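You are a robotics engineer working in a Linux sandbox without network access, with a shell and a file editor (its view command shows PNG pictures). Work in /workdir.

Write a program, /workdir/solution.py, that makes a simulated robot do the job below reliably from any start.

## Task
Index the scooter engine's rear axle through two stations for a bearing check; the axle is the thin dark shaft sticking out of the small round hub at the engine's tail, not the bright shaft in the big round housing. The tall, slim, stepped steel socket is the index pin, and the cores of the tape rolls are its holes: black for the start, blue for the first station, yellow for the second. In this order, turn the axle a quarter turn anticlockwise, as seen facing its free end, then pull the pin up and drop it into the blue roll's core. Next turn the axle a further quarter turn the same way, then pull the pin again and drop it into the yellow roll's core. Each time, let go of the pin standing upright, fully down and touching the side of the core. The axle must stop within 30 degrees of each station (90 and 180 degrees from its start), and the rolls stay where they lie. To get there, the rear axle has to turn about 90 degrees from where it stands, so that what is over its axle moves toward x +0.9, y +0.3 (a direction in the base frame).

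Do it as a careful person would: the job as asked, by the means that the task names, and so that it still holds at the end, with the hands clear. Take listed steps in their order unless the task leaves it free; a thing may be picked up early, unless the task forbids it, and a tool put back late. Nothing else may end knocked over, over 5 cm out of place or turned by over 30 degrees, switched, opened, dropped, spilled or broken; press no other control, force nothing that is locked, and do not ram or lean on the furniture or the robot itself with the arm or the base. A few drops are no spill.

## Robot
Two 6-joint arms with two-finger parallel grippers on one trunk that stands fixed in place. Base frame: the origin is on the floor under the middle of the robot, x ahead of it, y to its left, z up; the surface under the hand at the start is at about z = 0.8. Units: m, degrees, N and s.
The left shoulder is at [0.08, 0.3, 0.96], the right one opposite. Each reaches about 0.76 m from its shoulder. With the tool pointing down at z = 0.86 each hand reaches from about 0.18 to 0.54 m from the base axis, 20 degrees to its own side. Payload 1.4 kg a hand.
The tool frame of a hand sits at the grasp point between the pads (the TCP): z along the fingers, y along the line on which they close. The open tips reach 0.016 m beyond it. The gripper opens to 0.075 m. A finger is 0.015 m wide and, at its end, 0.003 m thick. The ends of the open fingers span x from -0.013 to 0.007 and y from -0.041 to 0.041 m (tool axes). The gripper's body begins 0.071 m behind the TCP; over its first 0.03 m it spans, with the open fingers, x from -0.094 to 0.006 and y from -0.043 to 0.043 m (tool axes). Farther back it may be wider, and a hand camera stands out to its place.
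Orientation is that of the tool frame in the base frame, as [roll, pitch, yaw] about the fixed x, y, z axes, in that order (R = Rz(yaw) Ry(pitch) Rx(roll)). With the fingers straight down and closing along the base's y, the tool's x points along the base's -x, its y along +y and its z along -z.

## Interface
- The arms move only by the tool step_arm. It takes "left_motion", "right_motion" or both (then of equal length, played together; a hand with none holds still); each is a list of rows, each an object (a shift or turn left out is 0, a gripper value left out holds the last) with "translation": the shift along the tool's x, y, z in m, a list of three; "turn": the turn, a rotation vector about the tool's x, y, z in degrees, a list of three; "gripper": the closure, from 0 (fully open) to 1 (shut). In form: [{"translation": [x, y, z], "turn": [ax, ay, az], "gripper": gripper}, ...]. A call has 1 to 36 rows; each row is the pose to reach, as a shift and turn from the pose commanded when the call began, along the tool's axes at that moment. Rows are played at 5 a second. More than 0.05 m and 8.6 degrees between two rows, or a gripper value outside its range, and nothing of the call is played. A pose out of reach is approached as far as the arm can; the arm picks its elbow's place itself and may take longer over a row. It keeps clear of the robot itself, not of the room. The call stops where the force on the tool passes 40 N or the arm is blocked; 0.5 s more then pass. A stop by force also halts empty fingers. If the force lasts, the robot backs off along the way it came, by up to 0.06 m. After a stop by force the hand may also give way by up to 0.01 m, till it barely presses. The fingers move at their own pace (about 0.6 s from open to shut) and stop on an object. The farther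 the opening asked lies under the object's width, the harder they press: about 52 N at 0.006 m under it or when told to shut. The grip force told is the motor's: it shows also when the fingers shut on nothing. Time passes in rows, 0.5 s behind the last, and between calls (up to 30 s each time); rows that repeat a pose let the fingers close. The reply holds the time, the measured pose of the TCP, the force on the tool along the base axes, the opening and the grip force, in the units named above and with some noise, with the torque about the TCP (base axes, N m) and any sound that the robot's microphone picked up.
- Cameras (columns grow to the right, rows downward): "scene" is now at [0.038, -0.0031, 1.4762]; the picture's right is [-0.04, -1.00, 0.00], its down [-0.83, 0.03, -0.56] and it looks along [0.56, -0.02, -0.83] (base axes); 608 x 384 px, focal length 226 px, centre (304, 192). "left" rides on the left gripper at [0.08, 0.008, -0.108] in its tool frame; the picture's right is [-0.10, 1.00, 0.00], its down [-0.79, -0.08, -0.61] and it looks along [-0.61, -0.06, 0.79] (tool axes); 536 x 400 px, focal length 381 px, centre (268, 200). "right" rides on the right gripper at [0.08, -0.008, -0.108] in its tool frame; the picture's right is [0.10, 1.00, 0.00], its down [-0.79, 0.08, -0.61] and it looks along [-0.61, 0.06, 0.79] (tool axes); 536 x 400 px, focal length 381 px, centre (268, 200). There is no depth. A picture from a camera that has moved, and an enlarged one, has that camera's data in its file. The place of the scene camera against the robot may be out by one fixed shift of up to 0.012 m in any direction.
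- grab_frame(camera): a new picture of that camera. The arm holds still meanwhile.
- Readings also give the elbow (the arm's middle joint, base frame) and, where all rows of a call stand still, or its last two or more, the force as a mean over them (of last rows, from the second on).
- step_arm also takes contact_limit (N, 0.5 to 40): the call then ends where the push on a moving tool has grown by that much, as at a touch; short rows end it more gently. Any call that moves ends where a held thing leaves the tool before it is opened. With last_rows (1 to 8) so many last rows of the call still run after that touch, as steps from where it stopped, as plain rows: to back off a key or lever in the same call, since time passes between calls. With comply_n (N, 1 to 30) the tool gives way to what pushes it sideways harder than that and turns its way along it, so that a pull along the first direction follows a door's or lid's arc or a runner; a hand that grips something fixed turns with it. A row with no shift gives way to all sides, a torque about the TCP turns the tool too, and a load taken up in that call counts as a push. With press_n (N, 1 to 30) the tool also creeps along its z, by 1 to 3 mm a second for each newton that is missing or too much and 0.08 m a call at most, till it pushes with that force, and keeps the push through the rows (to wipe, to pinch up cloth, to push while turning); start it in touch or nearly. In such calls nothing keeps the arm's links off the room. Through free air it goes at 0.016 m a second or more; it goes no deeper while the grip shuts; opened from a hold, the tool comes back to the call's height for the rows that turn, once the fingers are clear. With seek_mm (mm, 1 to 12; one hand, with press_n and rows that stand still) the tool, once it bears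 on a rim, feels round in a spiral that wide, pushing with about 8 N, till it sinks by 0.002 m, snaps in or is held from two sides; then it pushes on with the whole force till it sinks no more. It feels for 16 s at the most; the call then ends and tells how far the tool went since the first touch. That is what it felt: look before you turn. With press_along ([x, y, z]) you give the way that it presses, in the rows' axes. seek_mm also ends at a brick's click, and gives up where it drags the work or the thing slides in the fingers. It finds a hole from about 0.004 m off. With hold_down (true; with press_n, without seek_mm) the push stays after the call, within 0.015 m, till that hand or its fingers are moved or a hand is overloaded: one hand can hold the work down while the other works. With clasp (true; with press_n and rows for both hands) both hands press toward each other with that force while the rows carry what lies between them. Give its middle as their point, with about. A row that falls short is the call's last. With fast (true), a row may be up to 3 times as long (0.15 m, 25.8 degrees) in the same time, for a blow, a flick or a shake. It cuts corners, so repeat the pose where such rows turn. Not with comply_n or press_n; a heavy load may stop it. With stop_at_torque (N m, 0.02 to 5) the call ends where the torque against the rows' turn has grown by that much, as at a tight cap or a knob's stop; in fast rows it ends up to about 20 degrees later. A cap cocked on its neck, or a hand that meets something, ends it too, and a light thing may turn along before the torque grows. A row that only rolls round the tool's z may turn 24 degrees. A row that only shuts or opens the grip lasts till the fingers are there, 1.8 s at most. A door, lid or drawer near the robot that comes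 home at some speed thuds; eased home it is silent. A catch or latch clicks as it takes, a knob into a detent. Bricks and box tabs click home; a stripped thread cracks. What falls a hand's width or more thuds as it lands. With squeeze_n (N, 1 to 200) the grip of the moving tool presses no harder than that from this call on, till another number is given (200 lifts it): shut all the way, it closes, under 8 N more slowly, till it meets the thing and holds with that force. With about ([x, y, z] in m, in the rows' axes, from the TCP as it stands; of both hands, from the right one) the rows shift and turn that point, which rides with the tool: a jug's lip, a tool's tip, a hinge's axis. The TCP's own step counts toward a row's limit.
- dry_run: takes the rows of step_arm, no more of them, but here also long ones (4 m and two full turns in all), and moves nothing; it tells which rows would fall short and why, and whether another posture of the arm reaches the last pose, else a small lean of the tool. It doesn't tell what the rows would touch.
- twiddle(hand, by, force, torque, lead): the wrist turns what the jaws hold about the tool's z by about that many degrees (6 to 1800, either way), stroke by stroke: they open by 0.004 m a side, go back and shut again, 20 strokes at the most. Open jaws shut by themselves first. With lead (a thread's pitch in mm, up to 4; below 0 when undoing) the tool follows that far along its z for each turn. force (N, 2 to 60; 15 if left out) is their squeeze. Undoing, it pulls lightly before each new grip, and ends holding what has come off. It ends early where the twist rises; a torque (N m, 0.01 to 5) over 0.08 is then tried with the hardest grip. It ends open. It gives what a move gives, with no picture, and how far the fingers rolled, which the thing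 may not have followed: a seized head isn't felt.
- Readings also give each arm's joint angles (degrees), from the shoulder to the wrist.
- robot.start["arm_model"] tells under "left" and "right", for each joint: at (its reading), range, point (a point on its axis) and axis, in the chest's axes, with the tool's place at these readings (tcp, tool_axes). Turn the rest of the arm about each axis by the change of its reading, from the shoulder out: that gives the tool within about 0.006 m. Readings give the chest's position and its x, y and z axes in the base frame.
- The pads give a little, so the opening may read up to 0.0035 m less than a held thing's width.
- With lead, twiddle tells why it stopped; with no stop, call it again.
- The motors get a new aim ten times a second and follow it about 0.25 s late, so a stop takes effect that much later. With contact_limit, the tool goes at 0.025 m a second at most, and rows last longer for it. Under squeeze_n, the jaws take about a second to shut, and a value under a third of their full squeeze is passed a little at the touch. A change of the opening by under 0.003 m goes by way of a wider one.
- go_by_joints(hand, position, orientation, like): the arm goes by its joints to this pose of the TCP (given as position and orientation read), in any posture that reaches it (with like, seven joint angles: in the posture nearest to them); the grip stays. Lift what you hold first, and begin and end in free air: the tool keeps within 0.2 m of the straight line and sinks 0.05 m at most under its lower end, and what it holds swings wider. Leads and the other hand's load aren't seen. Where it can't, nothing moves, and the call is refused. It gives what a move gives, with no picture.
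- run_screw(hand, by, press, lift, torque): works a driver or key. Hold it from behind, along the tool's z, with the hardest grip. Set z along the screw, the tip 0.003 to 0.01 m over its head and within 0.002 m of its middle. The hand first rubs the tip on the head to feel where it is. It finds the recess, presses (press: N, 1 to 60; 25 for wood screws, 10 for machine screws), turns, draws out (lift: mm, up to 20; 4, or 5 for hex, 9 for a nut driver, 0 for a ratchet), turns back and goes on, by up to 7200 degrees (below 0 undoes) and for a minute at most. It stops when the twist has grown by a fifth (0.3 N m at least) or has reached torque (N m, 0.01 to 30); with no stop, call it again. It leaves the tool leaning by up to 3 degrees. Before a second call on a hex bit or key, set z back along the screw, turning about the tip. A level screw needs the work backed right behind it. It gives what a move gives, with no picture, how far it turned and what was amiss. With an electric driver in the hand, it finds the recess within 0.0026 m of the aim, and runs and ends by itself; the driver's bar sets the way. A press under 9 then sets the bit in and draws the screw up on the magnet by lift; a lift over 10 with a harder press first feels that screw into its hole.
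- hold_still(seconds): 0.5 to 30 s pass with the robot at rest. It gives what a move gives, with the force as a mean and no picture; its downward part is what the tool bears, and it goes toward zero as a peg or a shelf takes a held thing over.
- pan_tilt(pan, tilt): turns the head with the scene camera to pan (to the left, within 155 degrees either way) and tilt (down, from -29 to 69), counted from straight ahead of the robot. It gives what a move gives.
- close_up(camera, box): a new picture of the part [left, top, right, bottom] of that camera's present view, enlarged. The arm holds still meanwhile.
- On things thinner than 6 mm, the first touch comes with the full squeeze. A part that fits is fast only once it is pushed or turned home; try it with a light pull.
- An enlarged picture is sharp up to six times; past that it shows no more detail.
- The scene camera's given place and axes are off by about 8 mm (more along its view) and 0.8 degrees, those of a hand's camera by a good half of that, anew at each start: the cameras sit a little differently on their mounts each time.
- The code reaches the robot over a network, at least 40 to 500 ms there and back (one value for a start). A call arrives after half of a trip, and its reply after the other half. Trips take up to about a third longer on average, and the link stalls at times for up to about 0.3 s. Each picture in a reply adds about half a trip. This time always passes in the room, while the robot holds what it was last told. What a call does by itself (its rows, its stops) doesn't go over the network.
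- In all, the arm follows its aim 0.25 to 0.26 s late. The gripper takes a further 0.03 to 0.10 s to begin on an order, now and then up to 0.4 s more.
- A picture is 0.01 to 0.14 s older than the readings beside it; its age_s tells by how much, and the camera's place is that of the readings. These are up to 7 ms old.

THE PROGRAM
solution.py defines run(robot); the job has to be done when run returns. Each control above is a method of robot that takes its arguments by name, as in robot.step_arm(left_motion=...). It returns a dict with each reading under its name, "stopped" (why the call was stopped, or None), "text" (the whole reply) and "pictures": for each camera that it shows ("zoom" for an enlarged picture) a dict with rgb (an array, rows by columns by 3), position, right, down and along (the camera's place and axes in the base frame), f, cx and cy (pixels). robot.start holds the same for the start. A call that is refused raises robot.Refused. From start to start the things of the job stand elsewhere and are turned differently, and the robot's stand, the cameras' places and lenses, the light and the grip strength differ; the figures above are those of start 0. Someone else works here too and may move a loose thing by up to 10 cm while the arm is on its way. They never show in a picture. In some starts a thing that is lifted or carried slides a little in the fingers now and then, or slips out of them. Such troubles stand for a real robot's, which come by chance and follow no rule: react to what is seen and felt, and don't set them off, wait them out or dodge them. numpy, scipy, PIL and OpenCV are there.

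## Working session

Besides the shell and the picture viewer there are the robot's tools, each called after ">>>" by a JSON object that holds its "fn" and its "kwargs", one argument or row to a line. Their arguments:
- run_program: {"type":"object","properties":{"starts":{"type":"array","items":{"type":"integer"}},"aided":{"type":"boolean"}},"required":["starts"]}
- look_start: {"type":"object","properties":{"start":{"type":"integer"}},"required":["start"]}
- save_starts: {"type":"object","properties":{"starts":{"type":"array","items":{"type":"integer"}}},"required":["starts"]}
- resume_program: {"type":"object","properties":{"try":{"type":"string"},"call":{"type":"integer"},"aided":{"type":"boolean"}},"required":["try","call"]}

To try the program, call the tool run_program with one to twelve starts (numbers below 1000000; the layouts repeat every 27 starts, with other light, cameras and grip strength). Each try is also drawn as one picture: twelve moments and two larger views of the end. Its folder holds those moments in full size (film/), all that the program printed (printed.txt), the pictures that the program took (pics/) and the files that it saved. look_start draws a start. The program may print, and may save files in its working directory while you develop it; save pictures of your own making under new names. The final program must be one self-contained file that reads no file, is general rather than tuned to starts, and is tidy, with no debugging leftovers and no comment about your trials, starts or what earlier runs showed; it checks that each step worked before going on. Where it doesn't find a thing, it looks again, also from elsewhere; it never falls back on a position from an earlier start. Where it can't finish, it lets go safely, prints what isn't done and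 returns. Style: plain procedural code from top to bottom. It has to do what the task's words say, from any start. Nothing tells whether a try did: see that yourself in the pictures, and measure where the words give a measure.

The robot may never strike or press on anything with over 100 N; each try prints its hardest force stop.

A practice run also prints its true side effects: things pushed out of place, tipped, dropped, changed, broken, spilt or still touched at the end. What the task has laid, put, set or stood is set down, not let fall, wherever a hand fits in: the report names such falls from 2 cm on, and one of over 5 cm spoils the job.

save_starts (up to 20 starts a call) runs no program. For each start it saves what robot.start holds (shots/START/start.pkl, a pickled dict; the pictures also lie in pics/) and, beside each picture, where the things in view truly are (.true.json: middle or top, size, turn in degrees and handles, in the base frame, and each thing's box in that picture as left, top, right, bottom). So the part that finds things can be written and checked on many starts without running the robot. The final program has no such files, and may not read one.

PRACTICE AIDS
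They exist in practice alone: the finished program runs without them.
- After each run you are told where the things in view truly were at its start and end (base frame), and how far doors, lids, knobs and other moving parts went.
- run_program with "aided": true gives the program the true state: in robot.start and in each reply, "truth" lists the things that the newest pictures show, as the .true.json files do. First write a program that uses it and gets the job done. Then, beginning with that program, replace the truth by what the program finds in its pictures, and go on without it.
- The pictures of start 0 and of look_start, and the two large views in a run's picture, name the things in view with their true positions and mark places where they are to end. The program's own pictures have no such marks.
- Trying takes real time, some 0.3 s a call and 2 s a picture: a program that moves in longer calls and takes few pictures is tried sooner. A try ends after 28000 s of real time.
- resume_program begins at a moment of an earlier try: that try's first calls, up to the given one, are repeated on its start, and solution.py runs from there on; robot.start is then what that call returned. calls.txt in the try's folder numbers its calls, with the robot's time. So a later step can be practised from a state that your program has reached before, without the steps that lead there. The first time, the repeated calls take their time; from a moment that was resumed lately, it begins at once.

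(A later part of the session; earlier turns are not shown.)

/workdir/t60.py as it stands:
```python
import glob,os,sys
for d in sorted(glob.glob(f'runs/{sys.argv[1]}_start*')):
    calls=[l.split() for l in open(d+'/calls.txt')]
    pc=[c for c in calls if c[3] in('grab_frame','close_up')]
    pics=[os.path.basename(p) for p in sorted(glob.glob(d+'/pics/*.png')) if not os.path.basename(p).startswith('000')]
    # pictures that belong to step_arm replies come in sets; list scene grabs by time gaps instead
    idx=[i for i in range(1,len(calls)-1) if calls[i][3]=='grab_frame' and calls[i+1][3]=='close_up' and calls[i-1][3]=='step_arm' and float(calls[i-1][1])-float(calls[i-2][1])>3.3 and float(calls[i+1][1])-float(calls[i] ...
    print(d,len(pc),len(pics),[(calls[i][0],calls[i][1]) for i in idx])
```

View /workdir/runs/060_start165/film.png

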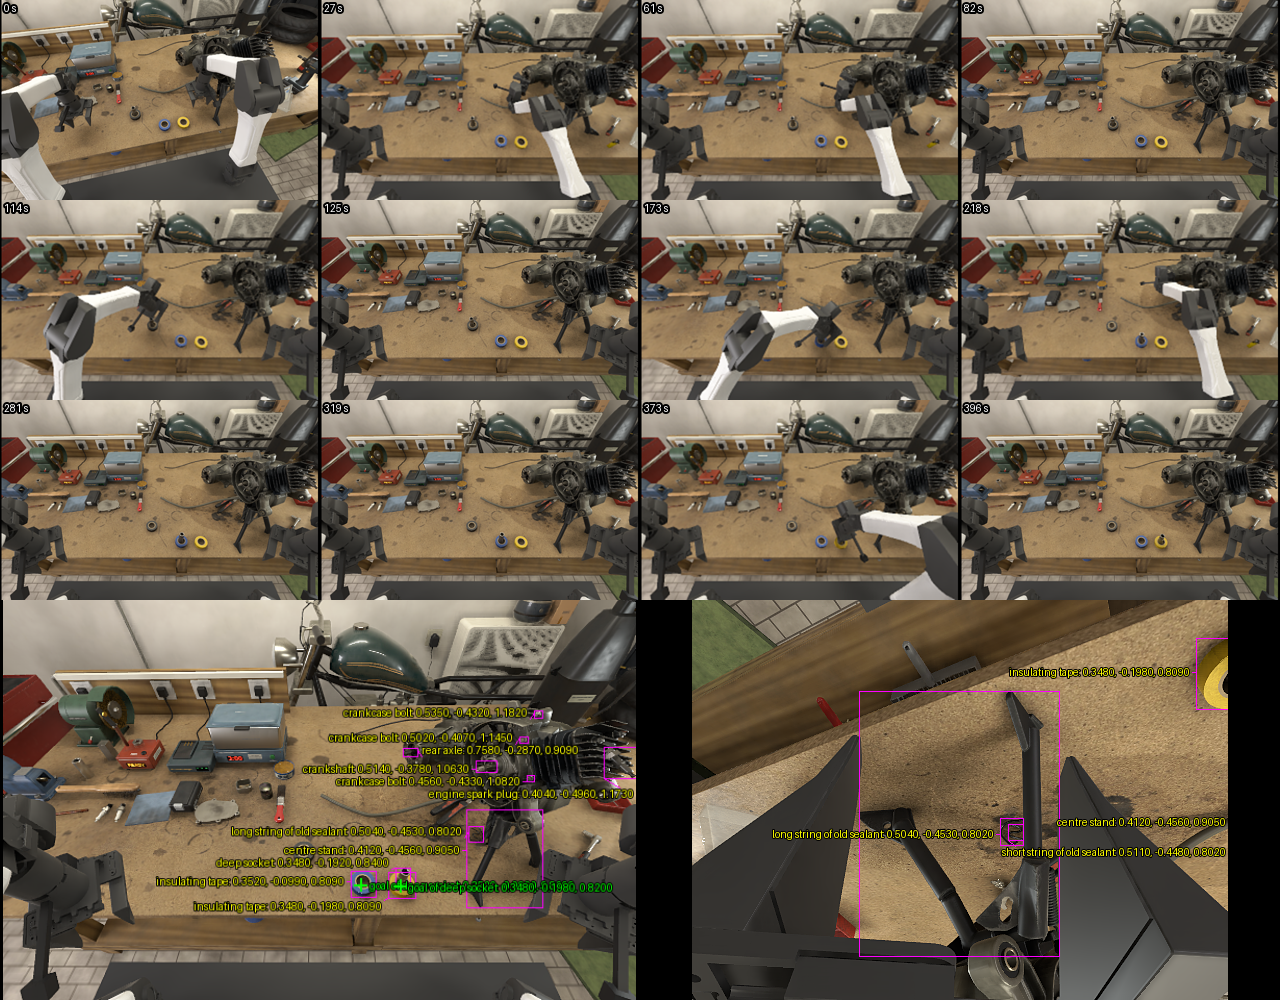

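View /workdir/runs/060_start156/film.png

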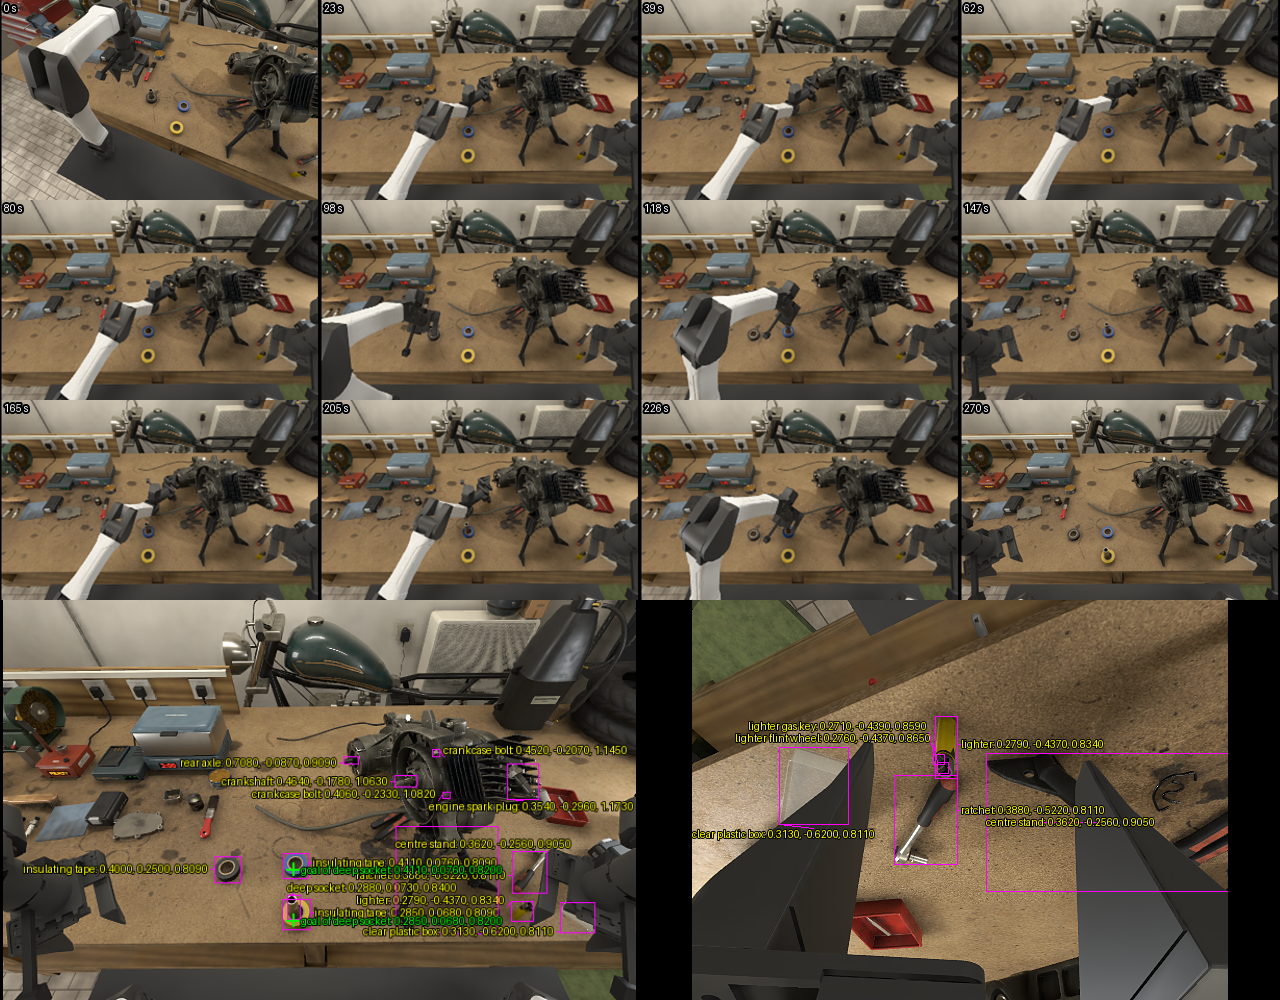

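```bash
cd /workdir && python3 t60.py 060; cat stub.py; for s in 156 157 158 159 160 161 162 163 164 165 166 167; do echo -n "$s: "; ls runs/060_start$s/pics | grep -c scene; done
```

```text
runs/060_start156 95 95 [('76', '89.9'), ('134', '146.8'), ('185', '213.2')]
runs/060_start157 114 114 [('73', '91.5'), ('136', '154.7'), ('197', '228.5'), ('227', '263.8')]
runs/060_start158 94 94 [('136', '178.3')]
runs/060_start159 85 85 [('56', '79.2'), ('109', '134.2'), ('158', '202.5')]
runs/060_start160 91 91 [('129', '146.4')]
runs/060_start161 92 92 [('63', '107.1'), ('123', '196.8'), ('195', '309.9')]
runs/060_start162 99 99 [('73', '113.9'), ('130', '190.2'), ('216', '310.0')]
runs/060_start163 97 97 [('52', '92.7'), ('108', '170.0'), ('175', '270.8'), ('180', '283.1')]
runs/060_start164 93 93 [('128', '152.7')]
runs/060_start165 132 132 [('54', '81.8'), ('83', '119.9'), ('149', '192.9'), ('215', '279.8'), ('245', '317.8')]
runs/060_start166 88 88 [('58', '79.4'), ('117', '139.4'), ('169', '207.6')]
runs/060_start167 88 88 [('56', '78.5'), ('111', '135.9'), ('158', '199.4')]
def run(robot):
    r = robot.grab_frame(camera="scene")
    print([(x["name"], x["centre"], x.get("tilt"), x.get("foot_top_z")) for x in r["truth"] if x["name"] == "deep socket"])
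156: 14
157: 24
158: 14
159: 14
160: 14
161: 14
162: 14
163: 14
164: 14
165: 34
166: 14
167: 14
```

```bash
cd /workdir && cp stub.py solution.py
```

```text
(no output)
```

>>> {"fn": "resume_program", "kwargs": {
  "try": "060_start156",
  "call": 134,
  "aided": true
}}

```text
start 156: the program ran to its end; ended at 147 s after 1 calls; force stops 1, the hardest at 40 N; side effects: none; picture: runs/061_start156/film.png
truly, at the start (base frame, m): rear axle middle [0.708, -0.087, 0.909], turned to 0.0 degrees (shut 0.0, open 360.0); deep socket middle [0.4, 0.25, 0.84], turned -90.0 degrees; insulating tape middle [0.415, 0.073, 0.809], turned 166.0 degrees; insulating tape middle [0.288, 0.068, 0.809], turned -49.0 degrees; lighter flint wheel middle [0.276, -0.437, 0.865], turned to -0.0 degrees (shut 0.0, open 360.0); lighter gas key middle [0.271, -0.439, 0.859], slid to -0.0 (shut 0.0, open 0.003); lighter middle [0.279, -0.437, 0.834], turned -165.0 degrees; insulating tape middle [0.4, 0.25, 0.809], turned -90.0 degrees; clear box lid middle [0.331, -0.603, 0.854], turned to 69.0 degrees (shut 0.0, open 170.0); centre stand middle [0.362, -0.256, 0.905], turned to -0.0 degrees (shut 85.0, open 0.0); ratchet middle [0.388, -0.522, 0.811], turned 129.0 degrees; crankcase bolt middle [0.406, -0.233, 1.082], turned -161.0 degrees; clear plastic box middle [0.313, -0.62, 0.811], turned 132.0 degrees; crankcase bolt middle [0.452, -0.207, 1.145], turned -161.0 degrees; grease brush middle [0.58, 0.34, 0.808], turned 2.0 degrees; crankshaft middle [0.464, -0.178, 1.063], turned to 0.0 degrees (shut 0.0, open 360.0)
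truly, at the end (base frame, m): rear axle middle [0.708, -0.087, 0.909], turned to 88.5 degrees (shut 0.0, open 360.0); deep socket middle [0.416, 0.077, 0.84], turned -113.0 degrees; insulating tape middle [0.414, 0.072, 0.809], turned 164.0 degrees; insulating tape middle [0.288, 0.068, 0.809], turned -49.0 degrees; lighter flint wheel middle [0.276, -0.437, 0.865], turned to -0.0 degrees (shut 0.0, open 360.0); lighter gas key middle [0.271, -0.439, 0.859], slid to -0.0 (shut 0.0, open 0.003); lighter middle [0.279, -0.437, 0.834], turned -165.0 degrees; centre stand middle [0.362, -0.256, 0.905], turned to -0.0 degrees (shut 85.0, open 0.0); engine spark plug middle [0.354, -0.296, 1.173], turned to 0.0 degrees (shut 0.0, open 360.0); crankcase bolt middle [0.406, -0.233, 1.082], turned -161.0 degrees; insulating tape middle [0.4, 0.25, 0.809], turned -90.0 degrees; ratchet middle [0.388, -0.522, 0.811], turned 129.0 degrees; crankcase bolt middle [0.452, -0.207, 1.145], turned -161.0 degrees; crankshaft middle [0.464, -0.178, 1.063], turned to 0.0 degrees (shut 0.0, open 360.0); clear plastic box middle [0.313, -0.62, 0.811], turned 132.0 degrees; long string of old sealant middle [0.454, -0.253, 0.802]
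truly, parts that move: rear axle turns from 0 (shut) to 360 (open) degrees: 0 at the start, 0 to 88.6 on the way, 88.5 at the end; lighter flint wheel turns from 0 (shut) to 360 (open) degrees: -0 at the start, -0 to -0 on the way, -0 at the end; lighter gas key slides from 0 (shut) to 3 (open) mm: -0 at the start, -0 to -0 on the way, -0 at the end; clear box lid turns from 0 (shut) to 170 (open) degrees: 69 at the start, 69 to 69 on the way, 69 at the end; centre stand turns from 85 (shut) to 0 (open) degrees: -0 at the start, -0 to -0 on the way, -0 at the end; crankshaft turns from 0 (shut) to 360 (open) degrees: 0 at the start, 0 to 0 on the way, 0 at the end; pliers handle turns from -3 (shut) to 28 (open) degrees: -0 at the start, -0 to -0 on the way, -0 at the end; engine spark plug turns from 0 (shut) to 360 (open) degrees: 0 at the start, 0 to 0 on the way, 0 at the end
[('deep socket', [0.416, 0.077, 0.84], 0, [0.8, 0.88])]
```

>>> {"fn": "resume_program", "kwargs": {
  "try": "060_start157",
  "call": 136,
  "aided": true
}}

```text
start 157: the program ran to its end; ended at 155 s after 1 calls; force stops 0; side effects: none; picture: runs/062_start157/film.png
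truly, at the start (base frame, m): rear axle middle [0.708, -0.237, 0.909], turned to 0.0 degrees (shut 0.0, open 360.0); deep socket middle [0.4, 0.1, 0.84], turned -90.0 degrees; insulating tape middle [0.308, -0.119, 0.809], turned -90.0 degrees; insulating tape middle [0.399, -0.148, 0.809], turned -7.0 degrees; grey hose middle [0.534, -0.158, 0.844]; centre stand middle [0.362, -0.406, 0.905], turned to -0.0 degrees (shut 85.0, open 0.0); gearbox cover middle [0.547, 0.389, 0.807], turned -86.0 degrees; short string of old sealant middle [0.461, -0.398, 0.802]; long string of old sealant middle [0.454, -0.403, 0.802]; insulating tape middle [0.4, 0.1, 0.809], turned -90.0 degrees; grease brush middle [0.58, 0.19, 0.808], turned 2.0 degrees; water pump pliers middle [0.581, -0.384, 0.809], turned -90.0 degrees; piston middle [0.62, 0.24, 0.823], turned -70.0 degrees; pliers handle middle [0.578, -0.368, 0.81], turned to -0.0 degrees (shut -3.0, open 28.0); battery pack latch middle [0.545, 0.5, 0.831], turned to -0.0 degrees (shut 0.0, open 14.0); carburettor float bowl middle [0.65, 0.32, 0.813], turned -78.0 degrees
truly, at the end (base frame, m): rear axle middle [0.708, -0.237, 0.909], turned to 94.0 degrees (shut 0.0, open 360.0); deep socket middle [0.309, -0.117, 0.84], turned -119.0 degrees; insulating tape middle [0.306, -0.12, 0.809], turned -91.0 degrees; insulating tape middle [0.399, -0.148, 0.809], turned -7.0 degrees; centre stand middle [0.362, -0.406, 0.905], turned to -0.0 degrees (shut 85.0, open 0.0); crankcase bolt middle [0.406, -0.383, 1.082], turned -161.0 degrees; engine spark plug middle [0.354, -0.446, 1.173], turned to 0.0 degrees (shut 0.0, open 360.0); lighter flint wheel middle [0.276, -0.587, 0.865], turned to -0.0 degrees (shut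 0.0, open 360.0); lighter gas key middle [0.271, -0.589, 0.859], slid to -0.0 (shut 0.0, open 0.003); crankshaft middle [0.464, -0.328, 1.063], turned to 0.0 degrees (shut 0.0, open 360.0); lighter middle [0.279, -0.587, 0.834], turned -165.0 degrees; crankcase bolt middle [0.452, -0.357, 1.145], turned -161.0 degrees; crankcase bolt middle [0.505, -0.341, 1.102], turned -161.0 degrees; crankcase bolt middle [0.489, -0.346, 1.154], turned -161.0 degrees; long string of old sealant middle [0.454, -0.403, 0.802]; crankcase bolt middle [0.485, -0.382, 1.182], turned -161.0 degrees
truly, parts that move: rear axle turns from 0 (shut) to 360 (open) degrees: 0 at the start, -0.3 to 94 on the way, 94 at the end; centre stand turns from 85 (shut) to 0 (open) degrees: -0 at the start, -0 to -0 on the way, -0 at the end; pliers handle turns from -3 (shut) to 28 (open) degrees: -0 at the start, -0 to -0 on the way, -0 at the end; battery pack latch turns from 0 (shut) to 14 (open) degrees: -0 at the start, -0 to -0 on the way, -0 at the end; engine spark plug turns from 0 (shut) to 360 (open) degrees: 0 at the start, 0 to 0 on the way, 0 at the end; crankshaft turns from 0 (shut) to 360 (open) degrees: 0 at the start, 0 to 0 on the way, 0 at the end; lighter flint wheel turns from 0 (shut) to 360 (open) degrees: -0 at the start, -0 to -0 on the way, -0 at the end; lighter gas key slides from 0 (shut) to 3 (open) mm: -0 at the start, -0 to -0 on the way, -0 at the end
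[('deep socket', [0.309, -0.117, 0.84], 0, [0.8, 0.88])]
```

>>> {"fn": "resume_program", "kwargs": {
  "try": "060_start158",
  "call": 136,
  "aided": true
}}

```text
start 158: the program ran to its end; ended at 179 s after 1 calls; force stops 0; side effects: none; picture: runs/063_start158/film.png
truly, at the start (base frame, m): rear axle middle [0.708, -0.187, 0.909], turned to 0.0 degrees (shut 0.0, open 360.0); deep socket middle [0.4, 0.15, 0.84], turned -90.0 degrees; insulating tape middle [0.365, 0.033, 0.809], turned -157.0 degrees; insulating tape middle [0.311, -0.1, 0.809], turned 114.0 degrees; centre stand middle [0.362, -0.356, 0.905], turned to -0.0 degrees (shut 85.0, open 0.0); short string of old sealant middle [0.461, -0.348, 0.802]; long string of old sealant middle [0.454, -0.353, 0.802]; insulating tape middle [0.4, 0.15, 0.809], turned -90.0 degrees; grey hose middle [0.534, -0.108, 0.844]; water pump pliers middle [0.581, -0.334, 0.809], turned -90.0 degrees; grease brush middle [0.58, 0.24, 0.808], turned 2.0 degrees; gearbox cover middle [0.547, 0.439, 0.807], turned -86.0 degrees; pliers handle middle [0.578, -0.318, 0.81], turned to -0.0 degrees (shut -3.0, open 28.0); piston middle [0.62, 0.29, 0.823], turned -70.0 degrees; scooter engine middle [0.581, -0.376, 1.034], turned -161.0 degrees; carburettor float bowl middle [0.65, 0.37, 0.813], turned -78.0 degrees
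truly, at the end (base frame, m): rear axle middle [0.708, -0.187, 0.909], turned to 89.9 degrees (shut 0.0, open 360.0); deep socket middle [0.366, 0.036, 0.84], turned -107.0 degrees; insulating tape middle [0.363, 0.032, 0.809], turned -157.0 degrees; insulating tape middle [0.311, -0.1, 0.809], turned 114.0 degrees; centre stand middle [0.362, -0.356, 0.905], turned to -0.0 degrees (shut 85.0, open 0.0); engine spark plug middle [0.354, -0.396, 1.173], turned to -0.0 degrees (shut 0.0, open 360.0); lighter middle [0.279, -0.537, 0.834], turned -165.0 degrees; crankshaft middle [0.464, -0.278, 1.063], turned to -0.1 degrees (shut 0.0, open 360.0); long string of old sealant middle [0.454, -0.353, 0.802]; insulating tape middle [0.397, 0.151, 0.809], turned -90.0 degrees; ratchet middle [0.388, -0.622, 0.811], turned 129.0 degrees; scooter engine middle [0.581, -0.376, 1.034], turned -161.0 degrees; clear box lid middle [0.331, -0.703, 0.854], turned to 69.0 degrees (shut 0.0, open 170.0); water pump pliers middle [0.581, -0.334, 0.809], turned -90.0 degrees; gearbox cover middle [0.547, 0.439, 0.807], turned -86.0 degrees; clear plastic box middle [0.313, -0.72, 0.811], turned 132.0 degrees
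truly, parts that move: rear axle turns from 0 (shut) to 360 (open) degrees: 0 at the start, -0.1 to 89.9 on the way, 89.9 at the end; centre stand turns from 85 (shut) to 0 (open) degrees: -0 at the start, -0 to -0 on the way, -0 at the end; pliers handle turns from -3 (shut) to 28 (open) degrees: -0 at the start, -0 to -0 on the way, -0 at the end; engine spark plug turns from 0 (shut) to 360 (open) degrees: 0 at the start, 0 to 0 on the way, -0 at the end; clear box lid turns from 0 (shut) to 170 (open) degrees: 69 at the start, 69 to 69 on the way, 69 at the end; crankshaft turns from 0 (shut) to 360 (open) degrees: -0.1 at the start, -0.1 to -0.1 on the way, -0.1 at the end; battery pack latch turns from 0 (shut) to 14 (open) degrees: -0 at the start, -0 to -0 on the way, -0 at the end
[('deep socket', [0.366, 0.036, 0.84], 0, [0.8, 0.88])]
```

>>> {"fn": "resume_program", "kwargs": {
  "try": "060_start159",
  "call": 109,
  "aided": true
}}

```text
start 159: the program ran to its end; ended at 134 s after 1 calls; force stops 0; side effects: none; picture: runs/064_start159/film.png
truly, at the start (base frame, m): rear axle middle [0.708, -0.137, 0.909], turned to 0.0 degrees (shut 0.0, open 360.0); deep socket middle [0.4, 0.2, 0.84], turned -90.0 degrees; insulating tape middle [0.385, 0.083, 0.809], turned 95.0 degrees; insulating tape middle [0.387, -0.023, 0.809], turned 15.0 degrees; lighter flint wheel middle [0.276, -0.487, 0.865], turned to -0.0 degrees (shut 0.0, open 360.0); lighter gas key middle [0.271, -0.489, 0.859], slid to -0.0 (shut 0.0, open 0.003); lighter middle [0.279, -0.487, 0.834], turned -165.0 degrees; engine spark plug middle [0.354, -0.346, 1.173], turned to 0.0 degrees (shut 0.0, open 360.0); centre stand middle [0.362, -0.306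, 0.905], turned to -0.0 degrees (shut 85.0, open 0.0); crankcase bolt middle [0.406, -0.283, 1.082], turned -161.0 degrees; insulating tape middle [0.4, 0.2, 0.809], turned -90.0 degrees; clear box lid middle [0.331, -0.653, 0.854], turned to 69.0 degrees (shut 0.0, open 170.0); ratchet middle [0.388, -0.572, 0.811], turned 129.0 degrees; crankcase bolt middle [0.452, -0.257, 1.145], turned -161.0 degrees; clear plastic box middle [0.313, -0.67, 0.811], turned 132.0 degrees; crankshaft middle [0.464, -0.228, 1.063], turned to 0.0 degrees (shut 0.0, open 360.0)
truly, at the end (base frame, m): rear axle middle [0.708, -0.137, 0.909], turned to 85.5 degrees (shut 0.0, open 360.0); deep socket middle [0.388, 0.085, 0.84], turned -111.0 degrees; insulating tape middle [0.385, 0.081, 0.809], turned 97.0 degrees; insulating tape middle [0.387, -0.023, 0.809], turned 15.0 degrees; lighter flint wheel middle [0.276, -0.487, 0.865], turned to -0.0 degrees (shut 0.0, open 360.0); lighter gas key middle [0.271, -0.489, 0.859], slid to -0.0 (shut 0.0, open 0.003); centre stand middle [0.362, -0.306, 0.905], turned to -0.0 degrees (shut 85.0, open 0.0); engine spark plug middle [0.354, -0.346, 1.173], turned to 0.0 degrees (shut 0.0, open 360.0); lighter middle [0.279, -0.487, 0.834], turned -165.0 degrees; crankcase bolt middle [0.406, -0.283, 1.082], turned -161.0 degrees; crankshaft middle [0.464, -0.228, 1.063], turned to 0.0 degrees (shut 0.0, open 360.0); crankcase bolt middle [0.452, -0.257, 1.145], turned -161.0 degrees; insulating tape middle [0.398, 0.2, 0.809], turned -90.0 degrees; long string of old sealant middle [0.454, -0.303, 0.802]; ratchet middle [0.388, -0.572, 0.811], turned 129.0 degrees; short string of old sealant middle [0.461, -0.298, 0.802]
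truly, parts that move: rear axle turns from 0 (shut) to 360 (open) degrees: 0 at the start, 0 to 85.5 on the way, 85.5 at the end; lighter flint wheel turns from 0 (shut) to 360 (open) degrees: -0 at the start, -0 to -0 on the way, -0 at the end; lighter gas key slides from 0 (shut) to 3 (open) mm: -0 at the start, -0 to -0 on the way, -0 at the end; engine spark plug turns from 0 (shut) to 360 (open) degrees: 0 at the start, 0 to 0 on the way, 0 at the end; centre stand turns from 85 (shut) to 0 (open) degrees: -0 at the start, -0 to -0 on the way, -0 at the end; clear box lid turns from 0 (shut) to 170 (open) degrees: 69 at the start, 69 to 69 on the way, 69 at the end; crankshaft turns from 0 (shut) to 360 (open) degrees: 0 at the start, 0 to 0 on the way, 0 at the end; ratchet reversing lever turns from -25 (shut) to 25 (open) degrees: 25 at the start, 25 to 25 on the way, 25 at the end
[('deep socket', [0.388, 0.085, 0.84], 0, [0.8, 0.88])]
```

>>> {"fn": "resume_program", "kwargs": {
  "try": "060_start160",
  "call": 129,
  "aided": true
}}

```text
start 160: the program ran to its end; ended at 147 s after 1 calls; force stops 0; side effects: none; picture: runs/065_start160/film.png
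truly, at the start (base frame, m): rear axle middle [0.758, -0.187, 0.909], turned to 0.0 degrees (shut 0.0, open 360.0); deep socket middle [0.45, 0.15, 0.84], turned -90.0 degrees; insulating tape middle [0.358, 0.145, 0.809], turned 63.0 degrees; insulating tape middle [0.345, -0.085, 0.809], turned -74.0 degrees; centre stand middle [0.412, -0.356, 0.905], turned to -0.0 degrees (shut 85.0, open 0.0); insulating tape middle [0.45, 0.15, 0.809], turned -90.0 degrees; long string of old sealant middle [0.504, -0.353, 0.802]; grey hose middle [0.584, -0.108, 0.844]; water pump pliers middle [0.631, -0.334, 0.809], turned -90.0 degrees; grease brush middle [0.63, 0.24, 0.808], turned 2.0 degrees; gearbox cover middle [0.597, 0.439, 0.807], turned -86.0 degrees; pliers handle middle [0.628, -0.318, 0.81], turned to -0.0 degrees (shut -3.0, open 28.0); piston middle [0.67, 0.29, 0.823], turned -70.0 degrees; crankcase bolt middle [0.502, -0.307, 1.145], turned -161.0 degrees; scooter engine middle [0.631, -0.376, 1.034], turned -161.0 degrees; carburettor float bowl middle [0.7, 0.37, 0.813], turned -78.0 degrees
truly, at the end (base frame, m): rear axle middle [0.758, -0.187, 0.909], turned to 90.1 degrees (shut 0.0, open 360.0); deep socket middle [0.359, 0.148, 0.84], turned -97.0 degrees; insulating tape middle [0.357, 0.144, 0.809], turned 62.0 degrees; insulating tape middle [0.345, -0.085, 0.809], turned -74.0 degrees; centre stand middle [0.412, -0.356, 0.905], turned to -0.0 degrees (shut 85.0, open 0.0); lighter flint wheel middle [0.326, -0.537, 0.865], turned to -0.0 degrees (shut 0.0, open 360.0); lighter gas key middle [0.321, -0.539, 0.859], slid to -0.0 (shut 0.0, open 0.003); engine spark plug middle [0.404, -0.396, 1.173], turned to 0.0 degrees (shut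 0.0, open 360.0); lighter middle [0.329, -0.537, 0.834], turned -165.0 degrees; crankshaft middle [0.514, -0.278, 1.063], turned to 0.0 degrees (shut 0.0, open 360.0); insulating tape middle [0.448, 0.151, 0.809], turned -90.0 degrees; ratchet middle [0.438, -0.622, 0.811], turned 129.0 degrees; clear box lid middle [0.381, -0.703, 0.854], turned to 69.0 degrees (shut 0.0, open 170.0); clear plastic box middle [0.363, -0.72, 0.811], turned 132.0 degrees
truly, parts that move: rear axle turns from 0 (shut) to 360 (open) degrees: 0 at the start, 0 to 90.1 on the way, 90.1 at the end; centre stand turns from 85 (shut) to 0 (open) degrees: -0 at the start, -0 to -0 on the way, -0 at the end; pliers handle turns from -3 (shut) to 28 (open) degrees: -0 at the start, -0 to -0 on the way, -0 at the end; engine spark plug turns from 0 (shut) to 360 (open) degrees: 0 at the start, 0 to 0 on the way, 0 at the end; crankshaft turns from 0 (shut) to 360 (open) degrees: 0 at the start, 0 to 0 on the way, 0 at the end; clear box lid turns from 0 (shut) to 170 (open) degrees: 69 at the start, 69 to 69 on the way, 69 at the end; lighter flint wheel turns from 0 (shut) to 360 (open) degrees: -0 at the start, -0 to -0 on the way, -0 at the end; lighter gas key slides from 0 (shut) to 3 (open) mm: -0 at the start, -0 to -0 on the way, -0 at the end
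[('deep socket', [0.359, 0.148, 0.84], 0, [0.8, 0.88])]
```

>>> {"fn": "resume_program", "kwargs": {
  "try": "060_start161",
  "call": 123,
  "aided": true
}}

```text
start 161: the program ran to its end; ended at 198 s after 1 calls; force stops 0; side effects: none; picture: runs/066_start161/film.png
truly, at the start (base frame, m): rear axle middle [0.708, -0.137, 0.909], turned to 0.0 degrees (shut 0.0, open 360.0); deep socket middle [0.4, 0.2, 0.84], turned -90.0 degrees; insulating tape middle [0.359, 0.1, 0.809], turned 174.0 degrees; insulating tape middle [0.413, -0.021, 0.809], turned 169.0 degrees; lighter flint wheel middle [0.276, -0.487, 0.865], turned to -0.0 degrees (shut 0.0, open 360.0); lighter gas key middle [0.271, -0.489, 0.859], slid to -0.0 (shut 0.0, open 0.003); engine spark plug middle [0.354, -0.346, 1.173], turned to -0.0 degrees (shut 0.0, open 360.0); lighter middle [0.279, -0.487, 0.834], turned -165.0 degrees; centre stand middle [0.362, -0.306, 0.905], turned to -0.0 degrees (shut 85.0, open 0.0); crankcase bolt middle [0.406, -0.283, 1.082], turned -160.0 degrees; insulating tape middle [0.4, 0.2, 0.809], turned -90.0 degrees; clear box lid middle [0.331, -0.653, 0.854], turned to 69.0 degrees (shut 0.0, open 170.0); ratchet middle [0.388, -0.572, 0.811], turned 129.0 degrees; crankcase bolt middle [0.452, -0.258, 1.145], turned -160.0 degrees; crankshaft middle [0.464, -0.228, 1.063], turned to 0.0 degrees (shut 0.0, open 360.0); clear plastic box middle [0.313, -0.67, 0.811], turned 132.0 degrees
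truly, at the end (base frame, m): rear axle middle [0.708, -0.137, 0.909], turned to 82.2 degrees (shut 0.0, open 360.0); deep socket middle [0.36, 0.103, 0.84], turned -109.0 degrees; insulating tape middle [0.356, 0.099, 0.809], turned 171.0 degrees; insulating tape middle [0.413, -0.021, 0.809], turned 169.0 degrees; centre stand middle [0.362, -0.306, 0.905], turned to -0.0 degrees (shut 85.0, open 0.0); lighter flint wheel middle [0.276, -0.487, 0.865], turned to -0.0 degrees (shut 0.0, open 360.0); lighter gas key middle [0.271, -0.489, 0.859], slid to -0.0 (shut 0.0, open 0.003); engine spark plug middle [0.354, -0.346, 1.173], turned to 0.0 degrees (shut 0.0, open 360.0); lighter middle [0.279, -0.487, 0.834], turned -165.0 degrees; crankcase bolt middle [0.406, -0.283, 1.082], turned -160.0 degrees; crankshaft middle [0.464, -0.228, 1.063], turned to 0.0 degrees (shut 0.0, open 360.0); crankcase bolt middle [0.452, -0.258, 1.145], turned -160.0 degrees; insulating tape middle [0.397, 0.201, 0.809], turned -90.0 degrees; long string of old sealant middle [0.454, -0.303, 0.802]; short string of old sealant middle [0.461, -0.298, 0.802]; crankcase bolt middle [0.485, -0.282, 1.182], turned -160.0 degrees
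truly, parts that move: rear axle turns from 0 (shut) to 360 (open) degrees: 0 at the start, 0 to 82.2 on the way, 82.2 at the end; lighter flint wheel turns from 0 (shut) to 360 (open) degrees: -0 at the start, -0 to -0 on the way, -0 at the end; lighter gas key slides from 0 (shut) to 3 (open) mm: -0 at the start, -0 to -0 on the way, -0 at the end; engine spark plug turns from 0 (shut) to 360 (open) degrees: -0 at the start, -0 to -0 on the way, 0 at the end; centre stand turns from 85 (shut) to 0 (open) degrees: -0 at the start, -0 to -0 on the way, -0 at the end; clear box lid turns from 0 (shut) to 170 (open) degrees: 69 at the start, 69 to 69 on the way, 69 at the end; crankshaft turns from 0 (shut) to 360 (open) degrees: 0 at the start, 0 to 0 on the way, 0 at the end; pliers handle turns from -3 (shut) to 28 (open) degrees: -0 at the start, -0 to -0 on the way, -0 at the end
[('deep socket', [0.36, 0.103, 0.84], 0, [0.8, 0.88])]
```

>>> {"fn": "resume_program", "kwargs": {
  "try": "060_start162",
  "call": 130,
  "aided": true
}}

```text
start 162: the program ran to its end; ended at 191 s after 1 calls; force stops 0; side effects: none; picture: runs/067_start162/film.png
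truly, at the start (base frame, m): rear axle middle [0.758, -0.287, 0.909], turned to 0.0 degrees (shut 0.0, open 360.0); deep socket middle [0.45, 0.05, 0.84], turned -90.0 degrees; insulating tape middle [0.345, -0.037, 0.809], turned -49.0 degrees; insulating tape middle [0.378, -0.164, 0.809], turned 148.0 degrees; centre stand middle [0.412, -0.456, 0.905], turned to -0.0 degrees (shut 85.0, open 0.0); long string of old sealant middle [0.504, -0.453, 0.802]; short string of old sealant middle [0.511, -0.448, 0.802]; grey hose middle [0.584, -0.208, 0.844]; gearbox cover middle [0.597, 0.339, 0.807], turned -86.0 degrees; water pump pliers middle [0.631, -0.434, 0.809], turned -90.0 degrees; insulating tape middle [0.45, 0.05, 0.809], turned -90.0 degrees; pliers handle middle [0.628, -0.418, 0.81], turned to -0.0 degrees (shut -3.0, open 28.0); grease brush middle [0.63, 0.14, 0.808], turned 2.0 degrees; crankcase bolt middle [0.502, -0.407, 1.145], turned -161.0 degrees; piston middle [0.67, 0.19, 0.823], turned -70.0 degrees; battery pack middle [0.65, 0.45, 0.822], turned -90.0 degrees
truly, at the end (base frame, m): rear axle middle [0.758, -0.287, 0.909], turned to 86.2 degrees (shut 0.0, open 360.0); deep socket middle [0.348, -0.034, 0.84], turned -108.0 degrees; insulating tape middle [0.344, -0.038, 0.809], turned -48.0 degrees; insulating tape middle [0.378, -0.164, 0.809], turned 148.0 degrees; centre stand middle [0.412, -0.456, 0.905], turned to -0.0 degrees (shut 85.0, open 0.0); crankcase bolt middle [0.456, -0.433, 1.082], turned -161.0 degrees; engine spark plug middle [0.404, -0.496, 1.173], turned to 0.0 degrees (shut 0.0, open 360.0); crankshaft middle [0.514, -0.378, 1.063], turned to 0.0 degrees (shut 0.0, open 360.0); crankcase bolt middle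 [0.502, -0.407, 1.145], turned -161.0 degrees; lighter middle [0.329, -0.637, 0.834], turned -165.0 degrees; crankcase bolt middle [0.539, -0.396, 1.154], turned -161.0 degrees; crankcase bolt middle [0.535, -0.432, 1.182], turned -161.0 degrees; long string of old sealant middle [0.504, -0.453, 0.802]; short string of old sealant middle [0.511, -0.448, 0.802]
truly, parts that move: rear axle turns from 0 (shut) to 360 (open) degrees: 0 at the start, 0 to 86.2 on the way, 86.2 at the end; centre stand turns from 85 (shut) to 0 (open) degrees: -0 at the start, -0 to -0 on the way, -0 at the end; pliers handle turns from -3 (shut) to 28 (open) degrees: -0 at the start, -0 to -0 on the way, -0 at the end; engine spark plug turns from 0 (shut) to 360 (open) degrees: 0 at the start, 0 to 0 on the way, 0 at the end; crankshaft turns from 0 (shut) to 360 (open) degrees: 0 at the start, 0 to 0 on the way, 0 at the end
[('deep socket', [0.348, -0.034, 0.84], 0, [0.8, 0.88])]
```

>>> {"fn": "resume_program", "kwargs": {
  "try": "060_start163",
  "call": 108,
  "aided": true
}}

```text
start 163: the program ran to its end; ended at 171 s after 1 calls; force stops 0; side effects: none; picture: runs/068_start163/film.png
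truly, at the start (base frame, m): rear axle middle [0.708, -0.087, 0.909], turned to 0.0 degrees (shut 0.0, open 360.0); deep socket middle [0.4, 0.25, 0.84], turned -90.0 degrees; insulating tape middle [0.344, 0.126, 0.809], turned -45.0 degrees; insulating tape middle [0.356, 0.014, 0.809], turned 30.0 degrees; lighter flint wheel middle [0.276, -0.437, 0.865], turned to -0.0 degrees (shut 0.0, open 360.0); lighter gas key middle [0.271, -0.439, 0.859], slid to -0.0 (shut 0.0, open 0.003); lighter middle [0.279, -0.437, 0.834], turned -165.0 degrees; clear box lid middle [0.331, -0.603, 0.854], turned to 69.0 degrees (shut 0.0, open 170.0); insulating tape middle [0.4, 0.25, 0.809], turned -90.0 degrees; centre stand middle [0.362, -0.256, 0.905], turned to -0.0 degrees (shut 85.0, open 0.0); ratchet middle [0.388, -0.522, 0.811], turned 129.0 degrees; clear plastic box middle [0.313, -0.62, 0.811], turned 132.0 degrees; crankcase bolt middle [0.406, -0.233, 1.082], turned -161.0 degrees; ratchet socket middle [0.447, -0.565, 0.811], turned to 0.0 degrees (shut 0.0, open 360.0); grease brush middle [0.58, 0.34, 0.808], turned 2.0 degrees; crankcase bolt middle [0.452, -0.207, 1.145], turned -161.0 degrees
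truly, at the end (base frame, m): rear axle middle [0.708, -0.087, 0.909], turned to 86.2 degrees (shut 0.0, open 360.0); deep socket middle [0.348, 0.129, 0.84], turned -116.0 degrees; insulating tape middle [0.344, 0.125, 0.809], turned -45.0 degrees; insulating tape middle [0.356, 0.014, 0.809], turned 30.0 degrees; lighter flint wheel middle [0.276, -0.437, 0.865], turned to -0.0 degrees (shut 0.0, open 360.0); lighter gas key middle [0.271, -0.439, 0.859], slid to -0.0 (shut 0.0, open 0.003); lighter middle [0.279, -0.437, 0.834], turned -165.0 degrees; centre stand middle [0.362, -0.256, 0.905], turned to -0.0 degrees (shut 85.0, open 0.0); engine spark plug middle [0.354, -0.296, 1.173], turned to 0.0 degrees (shut 0.0, open 360.0); clear box lid middle [0.331, -0.603, 0.854], turned to 69.0 degrees (shut 0.0, open 170.0); insulating tape middle [0.398, 0.25, 0.809], turned -90.0 degrees; ratchet middle [0.388, -0.522, 0.811], turned 129.0 degrees; crankcase bolt middle [0.452, -0.207, 1.145], turned -161.0 degrees; clear plastic box middle [0.313, -0.62, 0.811], turned 132.0 degrees; crankshaft middle [0.464, -0.178, 1.063], turned to 0.0 degrees (shut 0.0, open 360.0); long string of old sealant middle [0.454, -0.253, 0.802]
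truly, parts that move: rear axle turns from 0 (shut) to 360 (open) degrees: 0 at the start, -0.1 to 86.2 on the way, 86.2 at the end; lighter flint wheel turns from 0 (shut) to 360 (open) degrees: -0 at the start, -0 to -0 on the way, -0 at the end; lighter gas key slides from 0 (shut) to 3 (open) mm: -0 at the start, -0 to -0 on the way, -0 at the end; clear box lid turns from 0 (shut) to 170 (open) degrees: 69 at the start, 69 to 69 on the way, 69 at the end; centre stand turns from 85 (shut) to 0 (open) degrees: -0 at the start, -0 to -0 on the way, -0 at the end; ratchet socket turns from 0 (shut) to 360 (open) degrees: 0 at the start, 0 to 0 on the way, 0 at the end; crankshaft turns from 0 (shut) to 360 (open) degrees: 0 at the start, 0 to 0 on the way, 0 at the end; pliers handle turns from -3 (shut) to 28 (open) degrees: -0 at the start, -0 to -0 on the way, -0 at the end
[('deep socket', [0.348, 0.129, 0.84], 0, [0.8, 0.88])]
```

>>> {"fn": "resume_program", "kwargs": {
  "try": "060_start164",
  "call": 128,
  "aided": true
}}

```text
start 164: the program ran to its end; ended at 153 s after 1 calls; force stops 0; side effects: none; picture: runs/069_start164/film.png
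truly, at the start (base frame, m): rear axle middle [0.758, -0.187, 0.909], turned to 0.0 degrees (shut 0.0, open 360.0); deep socket middle [0.45, 0.15, 0.84], turned -90.0 degrees; insulating tape middle [0.378, 0.02, 0.809], turned -2.0 degrees; insulating tape middle [0.361, -0.092, 0.809], turned 110.0 degrees; centre stand middle [0.412, -0.356, 0.905], turned to -0.0 degrees (shut 85.0, open 0.0); insulating tape middle [0.45, 0.15, 0.809], turned -90.0 degrees; long string of old sealant middle [0.504, -0.353, 0.802]; short string of old sealant middle [0.511, -0.348, 0.802]; grey hose middle [0.584, -0.108, 0.844]; water pump pliers middle [0.631, -0.334, 0.809], turned -90.0 degrees; grease brush middle [0.63, 0.24, 0.808], turned 2.0 degrees; gearbox cover middle [0.597, 0.439, 0.807], turned -86.0 degrees; pliers handle middle [0.628, -0.318, 0.81], turned to -0.0 degrees (shut -3.0, open 28.0); piston middle [0.67, 0.29, 0.823], turned -70.0 degrees; scooter engine middle [0.631, -0.376, 1.034], turned -161.0 degrees; carburettor float bowl middle [0.7, 0.37, 0.813], turned -78.0 degrees
truly, at the end (base frame, m): rear axle middle [0.758, -0.187, 0.909], turned to 85.0 degrees (shut 0.0, open 360.0); deep socket middle [0.379, 0.027, 0.84], turned -109.0 degrees; insulating tape middle [0.377, 0.022, 0.809], turned -3.0 degrees; insulating tape middle [0.361, -0.092, 0.809], turned 110.0 degrees; centre stand middle [0.412, -0.356, 0.905], turned to -0.0 degrees (shut 85.0, open 0.0); lighter flint wheel middle [0.326, -0.537, 0.865], turned to -0.0 degrees (shut 0.0, open 360.0); lighter gas key middle [0.321, -0.539, 0.859], slid to -0.0 (shut 0.0, open 0.003); engine spark plug middle [0.404, -0.396, 1.173], turned to 0.0 degrees (shut 0.0, open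 360.0); lighter middle [0.329, -0.537, 0.834], turned -165.0 degrees; crankshaft middle [0.514, -0.278, 1.063], turned to 0.0 degrees (shut 0.0, open 360.0); crankcase bolt middle [0.502, -0.307, 1.145], turned -161.0 degrees; crankcase bolt middle [0.535, -0.332, 1.182], turned -161.0 degrees; insulating tape middle [0.449, 0.15, 0.809], turned -90.0 degrees; ratchet middle [0.438, -0.622, 0.811], turned 129.0 degrees; clear box lid middle [0.381, -0.703, 0.854], turned to 69.0 degrees (shut 0.0, open 170.0); clear plastic box middle [0.363, -0.72, 0.811], turned 132.0 degrees
truly, parts that move: rear axle turns from 0 (shut) to 360 (open) degrees: 0 at the start, 0 to 85.2 on the way, 85 at the end; centre stand turns from 85 (shut) to 0 (open) degrees: -0 at the start, -0 to -0 on the way, -0 at the end; pliers handle turns from -3 (shut) to 28 (open) degrees: -0 at the start, -0 to -0 on the way, -0 at the end; battery pack latch turns from 0 (shut) to 14 (open) degrees: -0 at the start, -0 to -0 on the way, -0 at the end; engine spark plug turns from 0 (shut) to 360 (open) degrees: 0 at the start, 0 to 0 on the way, 0 at the end; clear box lid turns from 0 (shut) to 170 (open) degrees: 69 at the start, 69 to 69 on the way, 69 at the end; crankshaft turns from 0 (shut) to 360 (open) degrees: 0 at the start, 0 to 0 on the way, 0 at the end; lighter flint wheel turns from 0 (shut) to 360 (open) degrees: -0 at the start, -0 to -0 on the way, -0 at the end
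[('deep socket', [0.379, 0.027, 0.84], 0, [0.8, 0.88])]
```

>>> {"fn": "resume_program", "kwargs": {
  "try": "060_start165",
  "call": 149,
  "aided": true
}}

```text
start 165: the program ran to its end; ended at 193 s after 1 calls; force stops 0; side effects: none; picture: runs/070_start165/film.png
truly, at the start (base frame, m): rear axle middle [0.758, -0.287, 0.909], turned to 0.0 degrees (shut 0.0, open 360.0); deep socket middle [0.45, 0.05, 0.84], turned -90.0 degrees; insulating tape middle [0.355, -0.097, 0.809], turned -97.0 degrees; insulating tape middle [0.347, -0.198, 0.809], turned -52.0 degrees; centre stand middle [0.412, -0.456, 0.905], turned to -0.0 degrees (shut 85.0, open 0.0); long string of old sealant middle [0.504, -0.453, 0.802]; short string of old sealant middle [0.511, -0.448, 0.802]; grey hose middle [0.584, -0.208, 0.844]; gearbox cover middle [0.597, 0.339, 0.807], turned -86.0 degrees; water pump pliers middle [0.631, -0.434, 0.809], turned -90.0 degrees; battery pack latch middle [0.595, 0.45, 0.831], turned to -0.0 degrees (shut 0.0, open 14.0); insulating tape middle [0.45, 0.05, 0.809], turned -90.0 degrees; pliers handle middle [0.628, -0.418, 0.81], turned to -0.0 degrees (shut -3.0, open 28.0); grease brush middle [0.63, 0.14, 0.808], turned 2.0 degrees; piston middle [0.67, 0.19, 0.823], turned -70.0 degrees; battery pack middle [0.65, 0.45, 0.822], turned -90.0 degrees
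truly, at the end (base frame, m): rear axle middle [0.758, -0.287, 0.909], turned to 84.8 degrees (shut 0.0, open 360.0); deep socket middle [0.357, -0.095, 0.84], turned -110.0 degrees; insulating tape middle [0.353, -0.098, 0.809], turned -99.0 degrees; insulating tape middle [0.347, -0.198, 0.809], turned -52.0 degrees; centre stand middle [0.412, -0.456, 0.905], turned to -0.0 degrees (shut 85.0, open 0.0); crankcase bolt middle [0.456, -0.433, 1.082], turned -161.0 degrees; engine spark plug middle [0.404, -0.496, 1.173], turned to 0.0 degrees (shut 0.0, open 360.0); crankshaft middle [0.514, -0.378, 1.063], turned to 0.0 degrees (shut 0.0, open 360.0); crankcase bolt middle [0.502, -0.407, 1.145], turned -161.0 degrees; long string of old sealant middle [0.504, -0.453, 0.802]; crankcase bolt middle [0.535, -0.432, 1.182], turned -161.0 degrees; short string of old sealant middle [0.511, -0.448, 0.802]
truly, parts that move: rear axle turns from 0 (shut) to 360 (open) degrees: 0 at the start, 0 to 84.8 on the way, 84.8 at the end; centre stand turns from 85 (shut) to 0 (open) degrees: -0 at the start, -0 to -0 on the way, -0 at the end; battery pack latch turns from 0 (shut) to 14 (open) degrees: -0 at the start, -0 to -0 on the way, -0 at the end; pliers handle turns from -3 (shut) to 28 (open) degrees: -0 at the start, -0 to -0 on the way, -0 at the end; engine spark plug turns from 0 (shut) to 360 (open) degrees: 0 at the start, 0 to 0 on the way, 0 at the end; crankshaft turns from 0 (shut) to 360 (open) degrees: 0 at the start, 0 to 0 on the way, 0 at the end
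[('deep socket', [0.357, -0.095, 0.84], 0, [0.8, 0.88])]
```

>>> {"fn": "resume_program", "kwargs": {
  "try": "060_start166",
  "call": 117,
  "aided": true
}}

```text
start 166: the program ran to its end; ended at 140 s after 1 calls; force stops 0; side effects: none; picture: runs/071_start166/film.png
truly, at the start (base frame, m): rear axle middle [0.758, -0.387, 0.909], turned to 0.0 degrees (shut 0.0, open 360.0); deep socket middle [0.45, -0.05, 0.84], turned -90.0 degrees; insulating tape middle [0.353, -0.15, 0.809], turned 175.0 degrees; insulating tape middle [0.376, -0.257, 0.809], turned -133.0 degrees; grey hose middle [0.584, -0.308, 0.844]; battery pack latch middle [0.595, 0.35, 0.831], turned to -0.0 degrees (shut 0.0, open 14.0); gearbox cover middle [0.597, 0.239, 0.807], turned -86.0 degrees; centre stand middle [0.412, -0.556, 0.905], turned to -0.0 degrees (shut 85.0, open 0.0); battery pack middle [0.65, 0.35, 0.822], turned -90.0 degrees; insulating tape middle [0.45, -0.05, 0.809], turned -90.0 degrees; crankshaft middle [0.514, -0.478, 1.063], turned to 0.0 degrees (shut 0.0, open 360.0); blue rag middle [0.616, 0.458, 0.803], its own corners [[0.544, 0.514, 0.803], [0.564, 0.386, 0.803], [0.69, 0.402, 0.805], [0.671, 0.53, 0.804]], 100% lying open; water pump pliers middle [0.631, -0.534, 0.809], turned -90.0 degrees; new spark plug middle [0.59, 0.547, 0.81], turned -82.0 degrees; pliers handle middle [0.628, -0.518, 0.81], turned to -0.0 degrees (shut -3.0, open 28.0); carburettor float bowl middle [0.7, 0.17, 0.813], turned -78.0 degrees
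truly, at the end (base frame, m): rear axle middle [0.758, -0.387, 0.909], turned to 90.0 degrees (shut 0.0, open 360.0); deep socket middle [0.351, -0.146, 0.84], turned -95.0 degrees; insulating tape middle [0.353, -0.151, 0.809], turned 174.0 degrees; insulating tape middle [0.376, -0.257, 0.809], turned -133.0 degrees; centre stand middle [0.412, -0.556, 0.905], turned to -0.0 degrees (shut 85.0, open 0.0); crankshaft middle [0.514, -0.478, 1.063], turned to 0.0 degrees (shut 0.0, open 360.0); engine spark plug middle [0.404, -0.596, 1.173], turned to 0.0 degrees (shut 0.0, open 360.0); lighter flint wheel middle [0.326, -0.737, 0.865], turned to -0.0 degrees (shut 0.0, open 360.0); lighter gas key middle [0.321, -0.739, 0.859], slid to -0.0 (shut 0.0, open 0.003); long string of old sealant middle [0.504, -0.553, 0.802]; short string of old sealant middle [0.511, -0.548, 0.802]; lighter middle [0.329, -0.737, 0.834], turned -165.0 degrees; grey hose middle [0.584, -0.308, 0.844]
truly, parts that move: rear axle turns from 0 (shut) to 360 (open) degrees: 0 at the start, 0 to 90 on the way, 90 at the end; battery pack latch turns from 0 (shut) to 14 (open) degrees: -0 at the start, -0 to -0 on the way, -0 at the end; centre stand turns from 85 (shut) to 0 (open) degrees: -0 at the start, -0 to -0 on the way, -0 at the end; crankshaft turns from 0 (shut) to 360 (open) degrees: 0 at the start, 0 to 0 on the way, 0 at the end; pliers handle turns from -3 (shut) to 28 (open) degrees: -0 at the start, -0 to -0 on the way, -0 at the end; engine spark plug turns from 0 (shut) to 360 (open) degrees: 0 at the start, 0 to 0 on the way, 0 at the end; lighter flint wheel turns from 0 (shut) to 360 (open) degrees: -0 at the start, -0 to -0 on the way, -0 at the end; lighter gas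 key slides from 0 (shut) to 3 (open) mm: -0 at the start, -0 to -0 on the way, -0 at the end
[('deep socket', [0.351, -0.146, 0.84], 0, [0.8, 0.88])]
```

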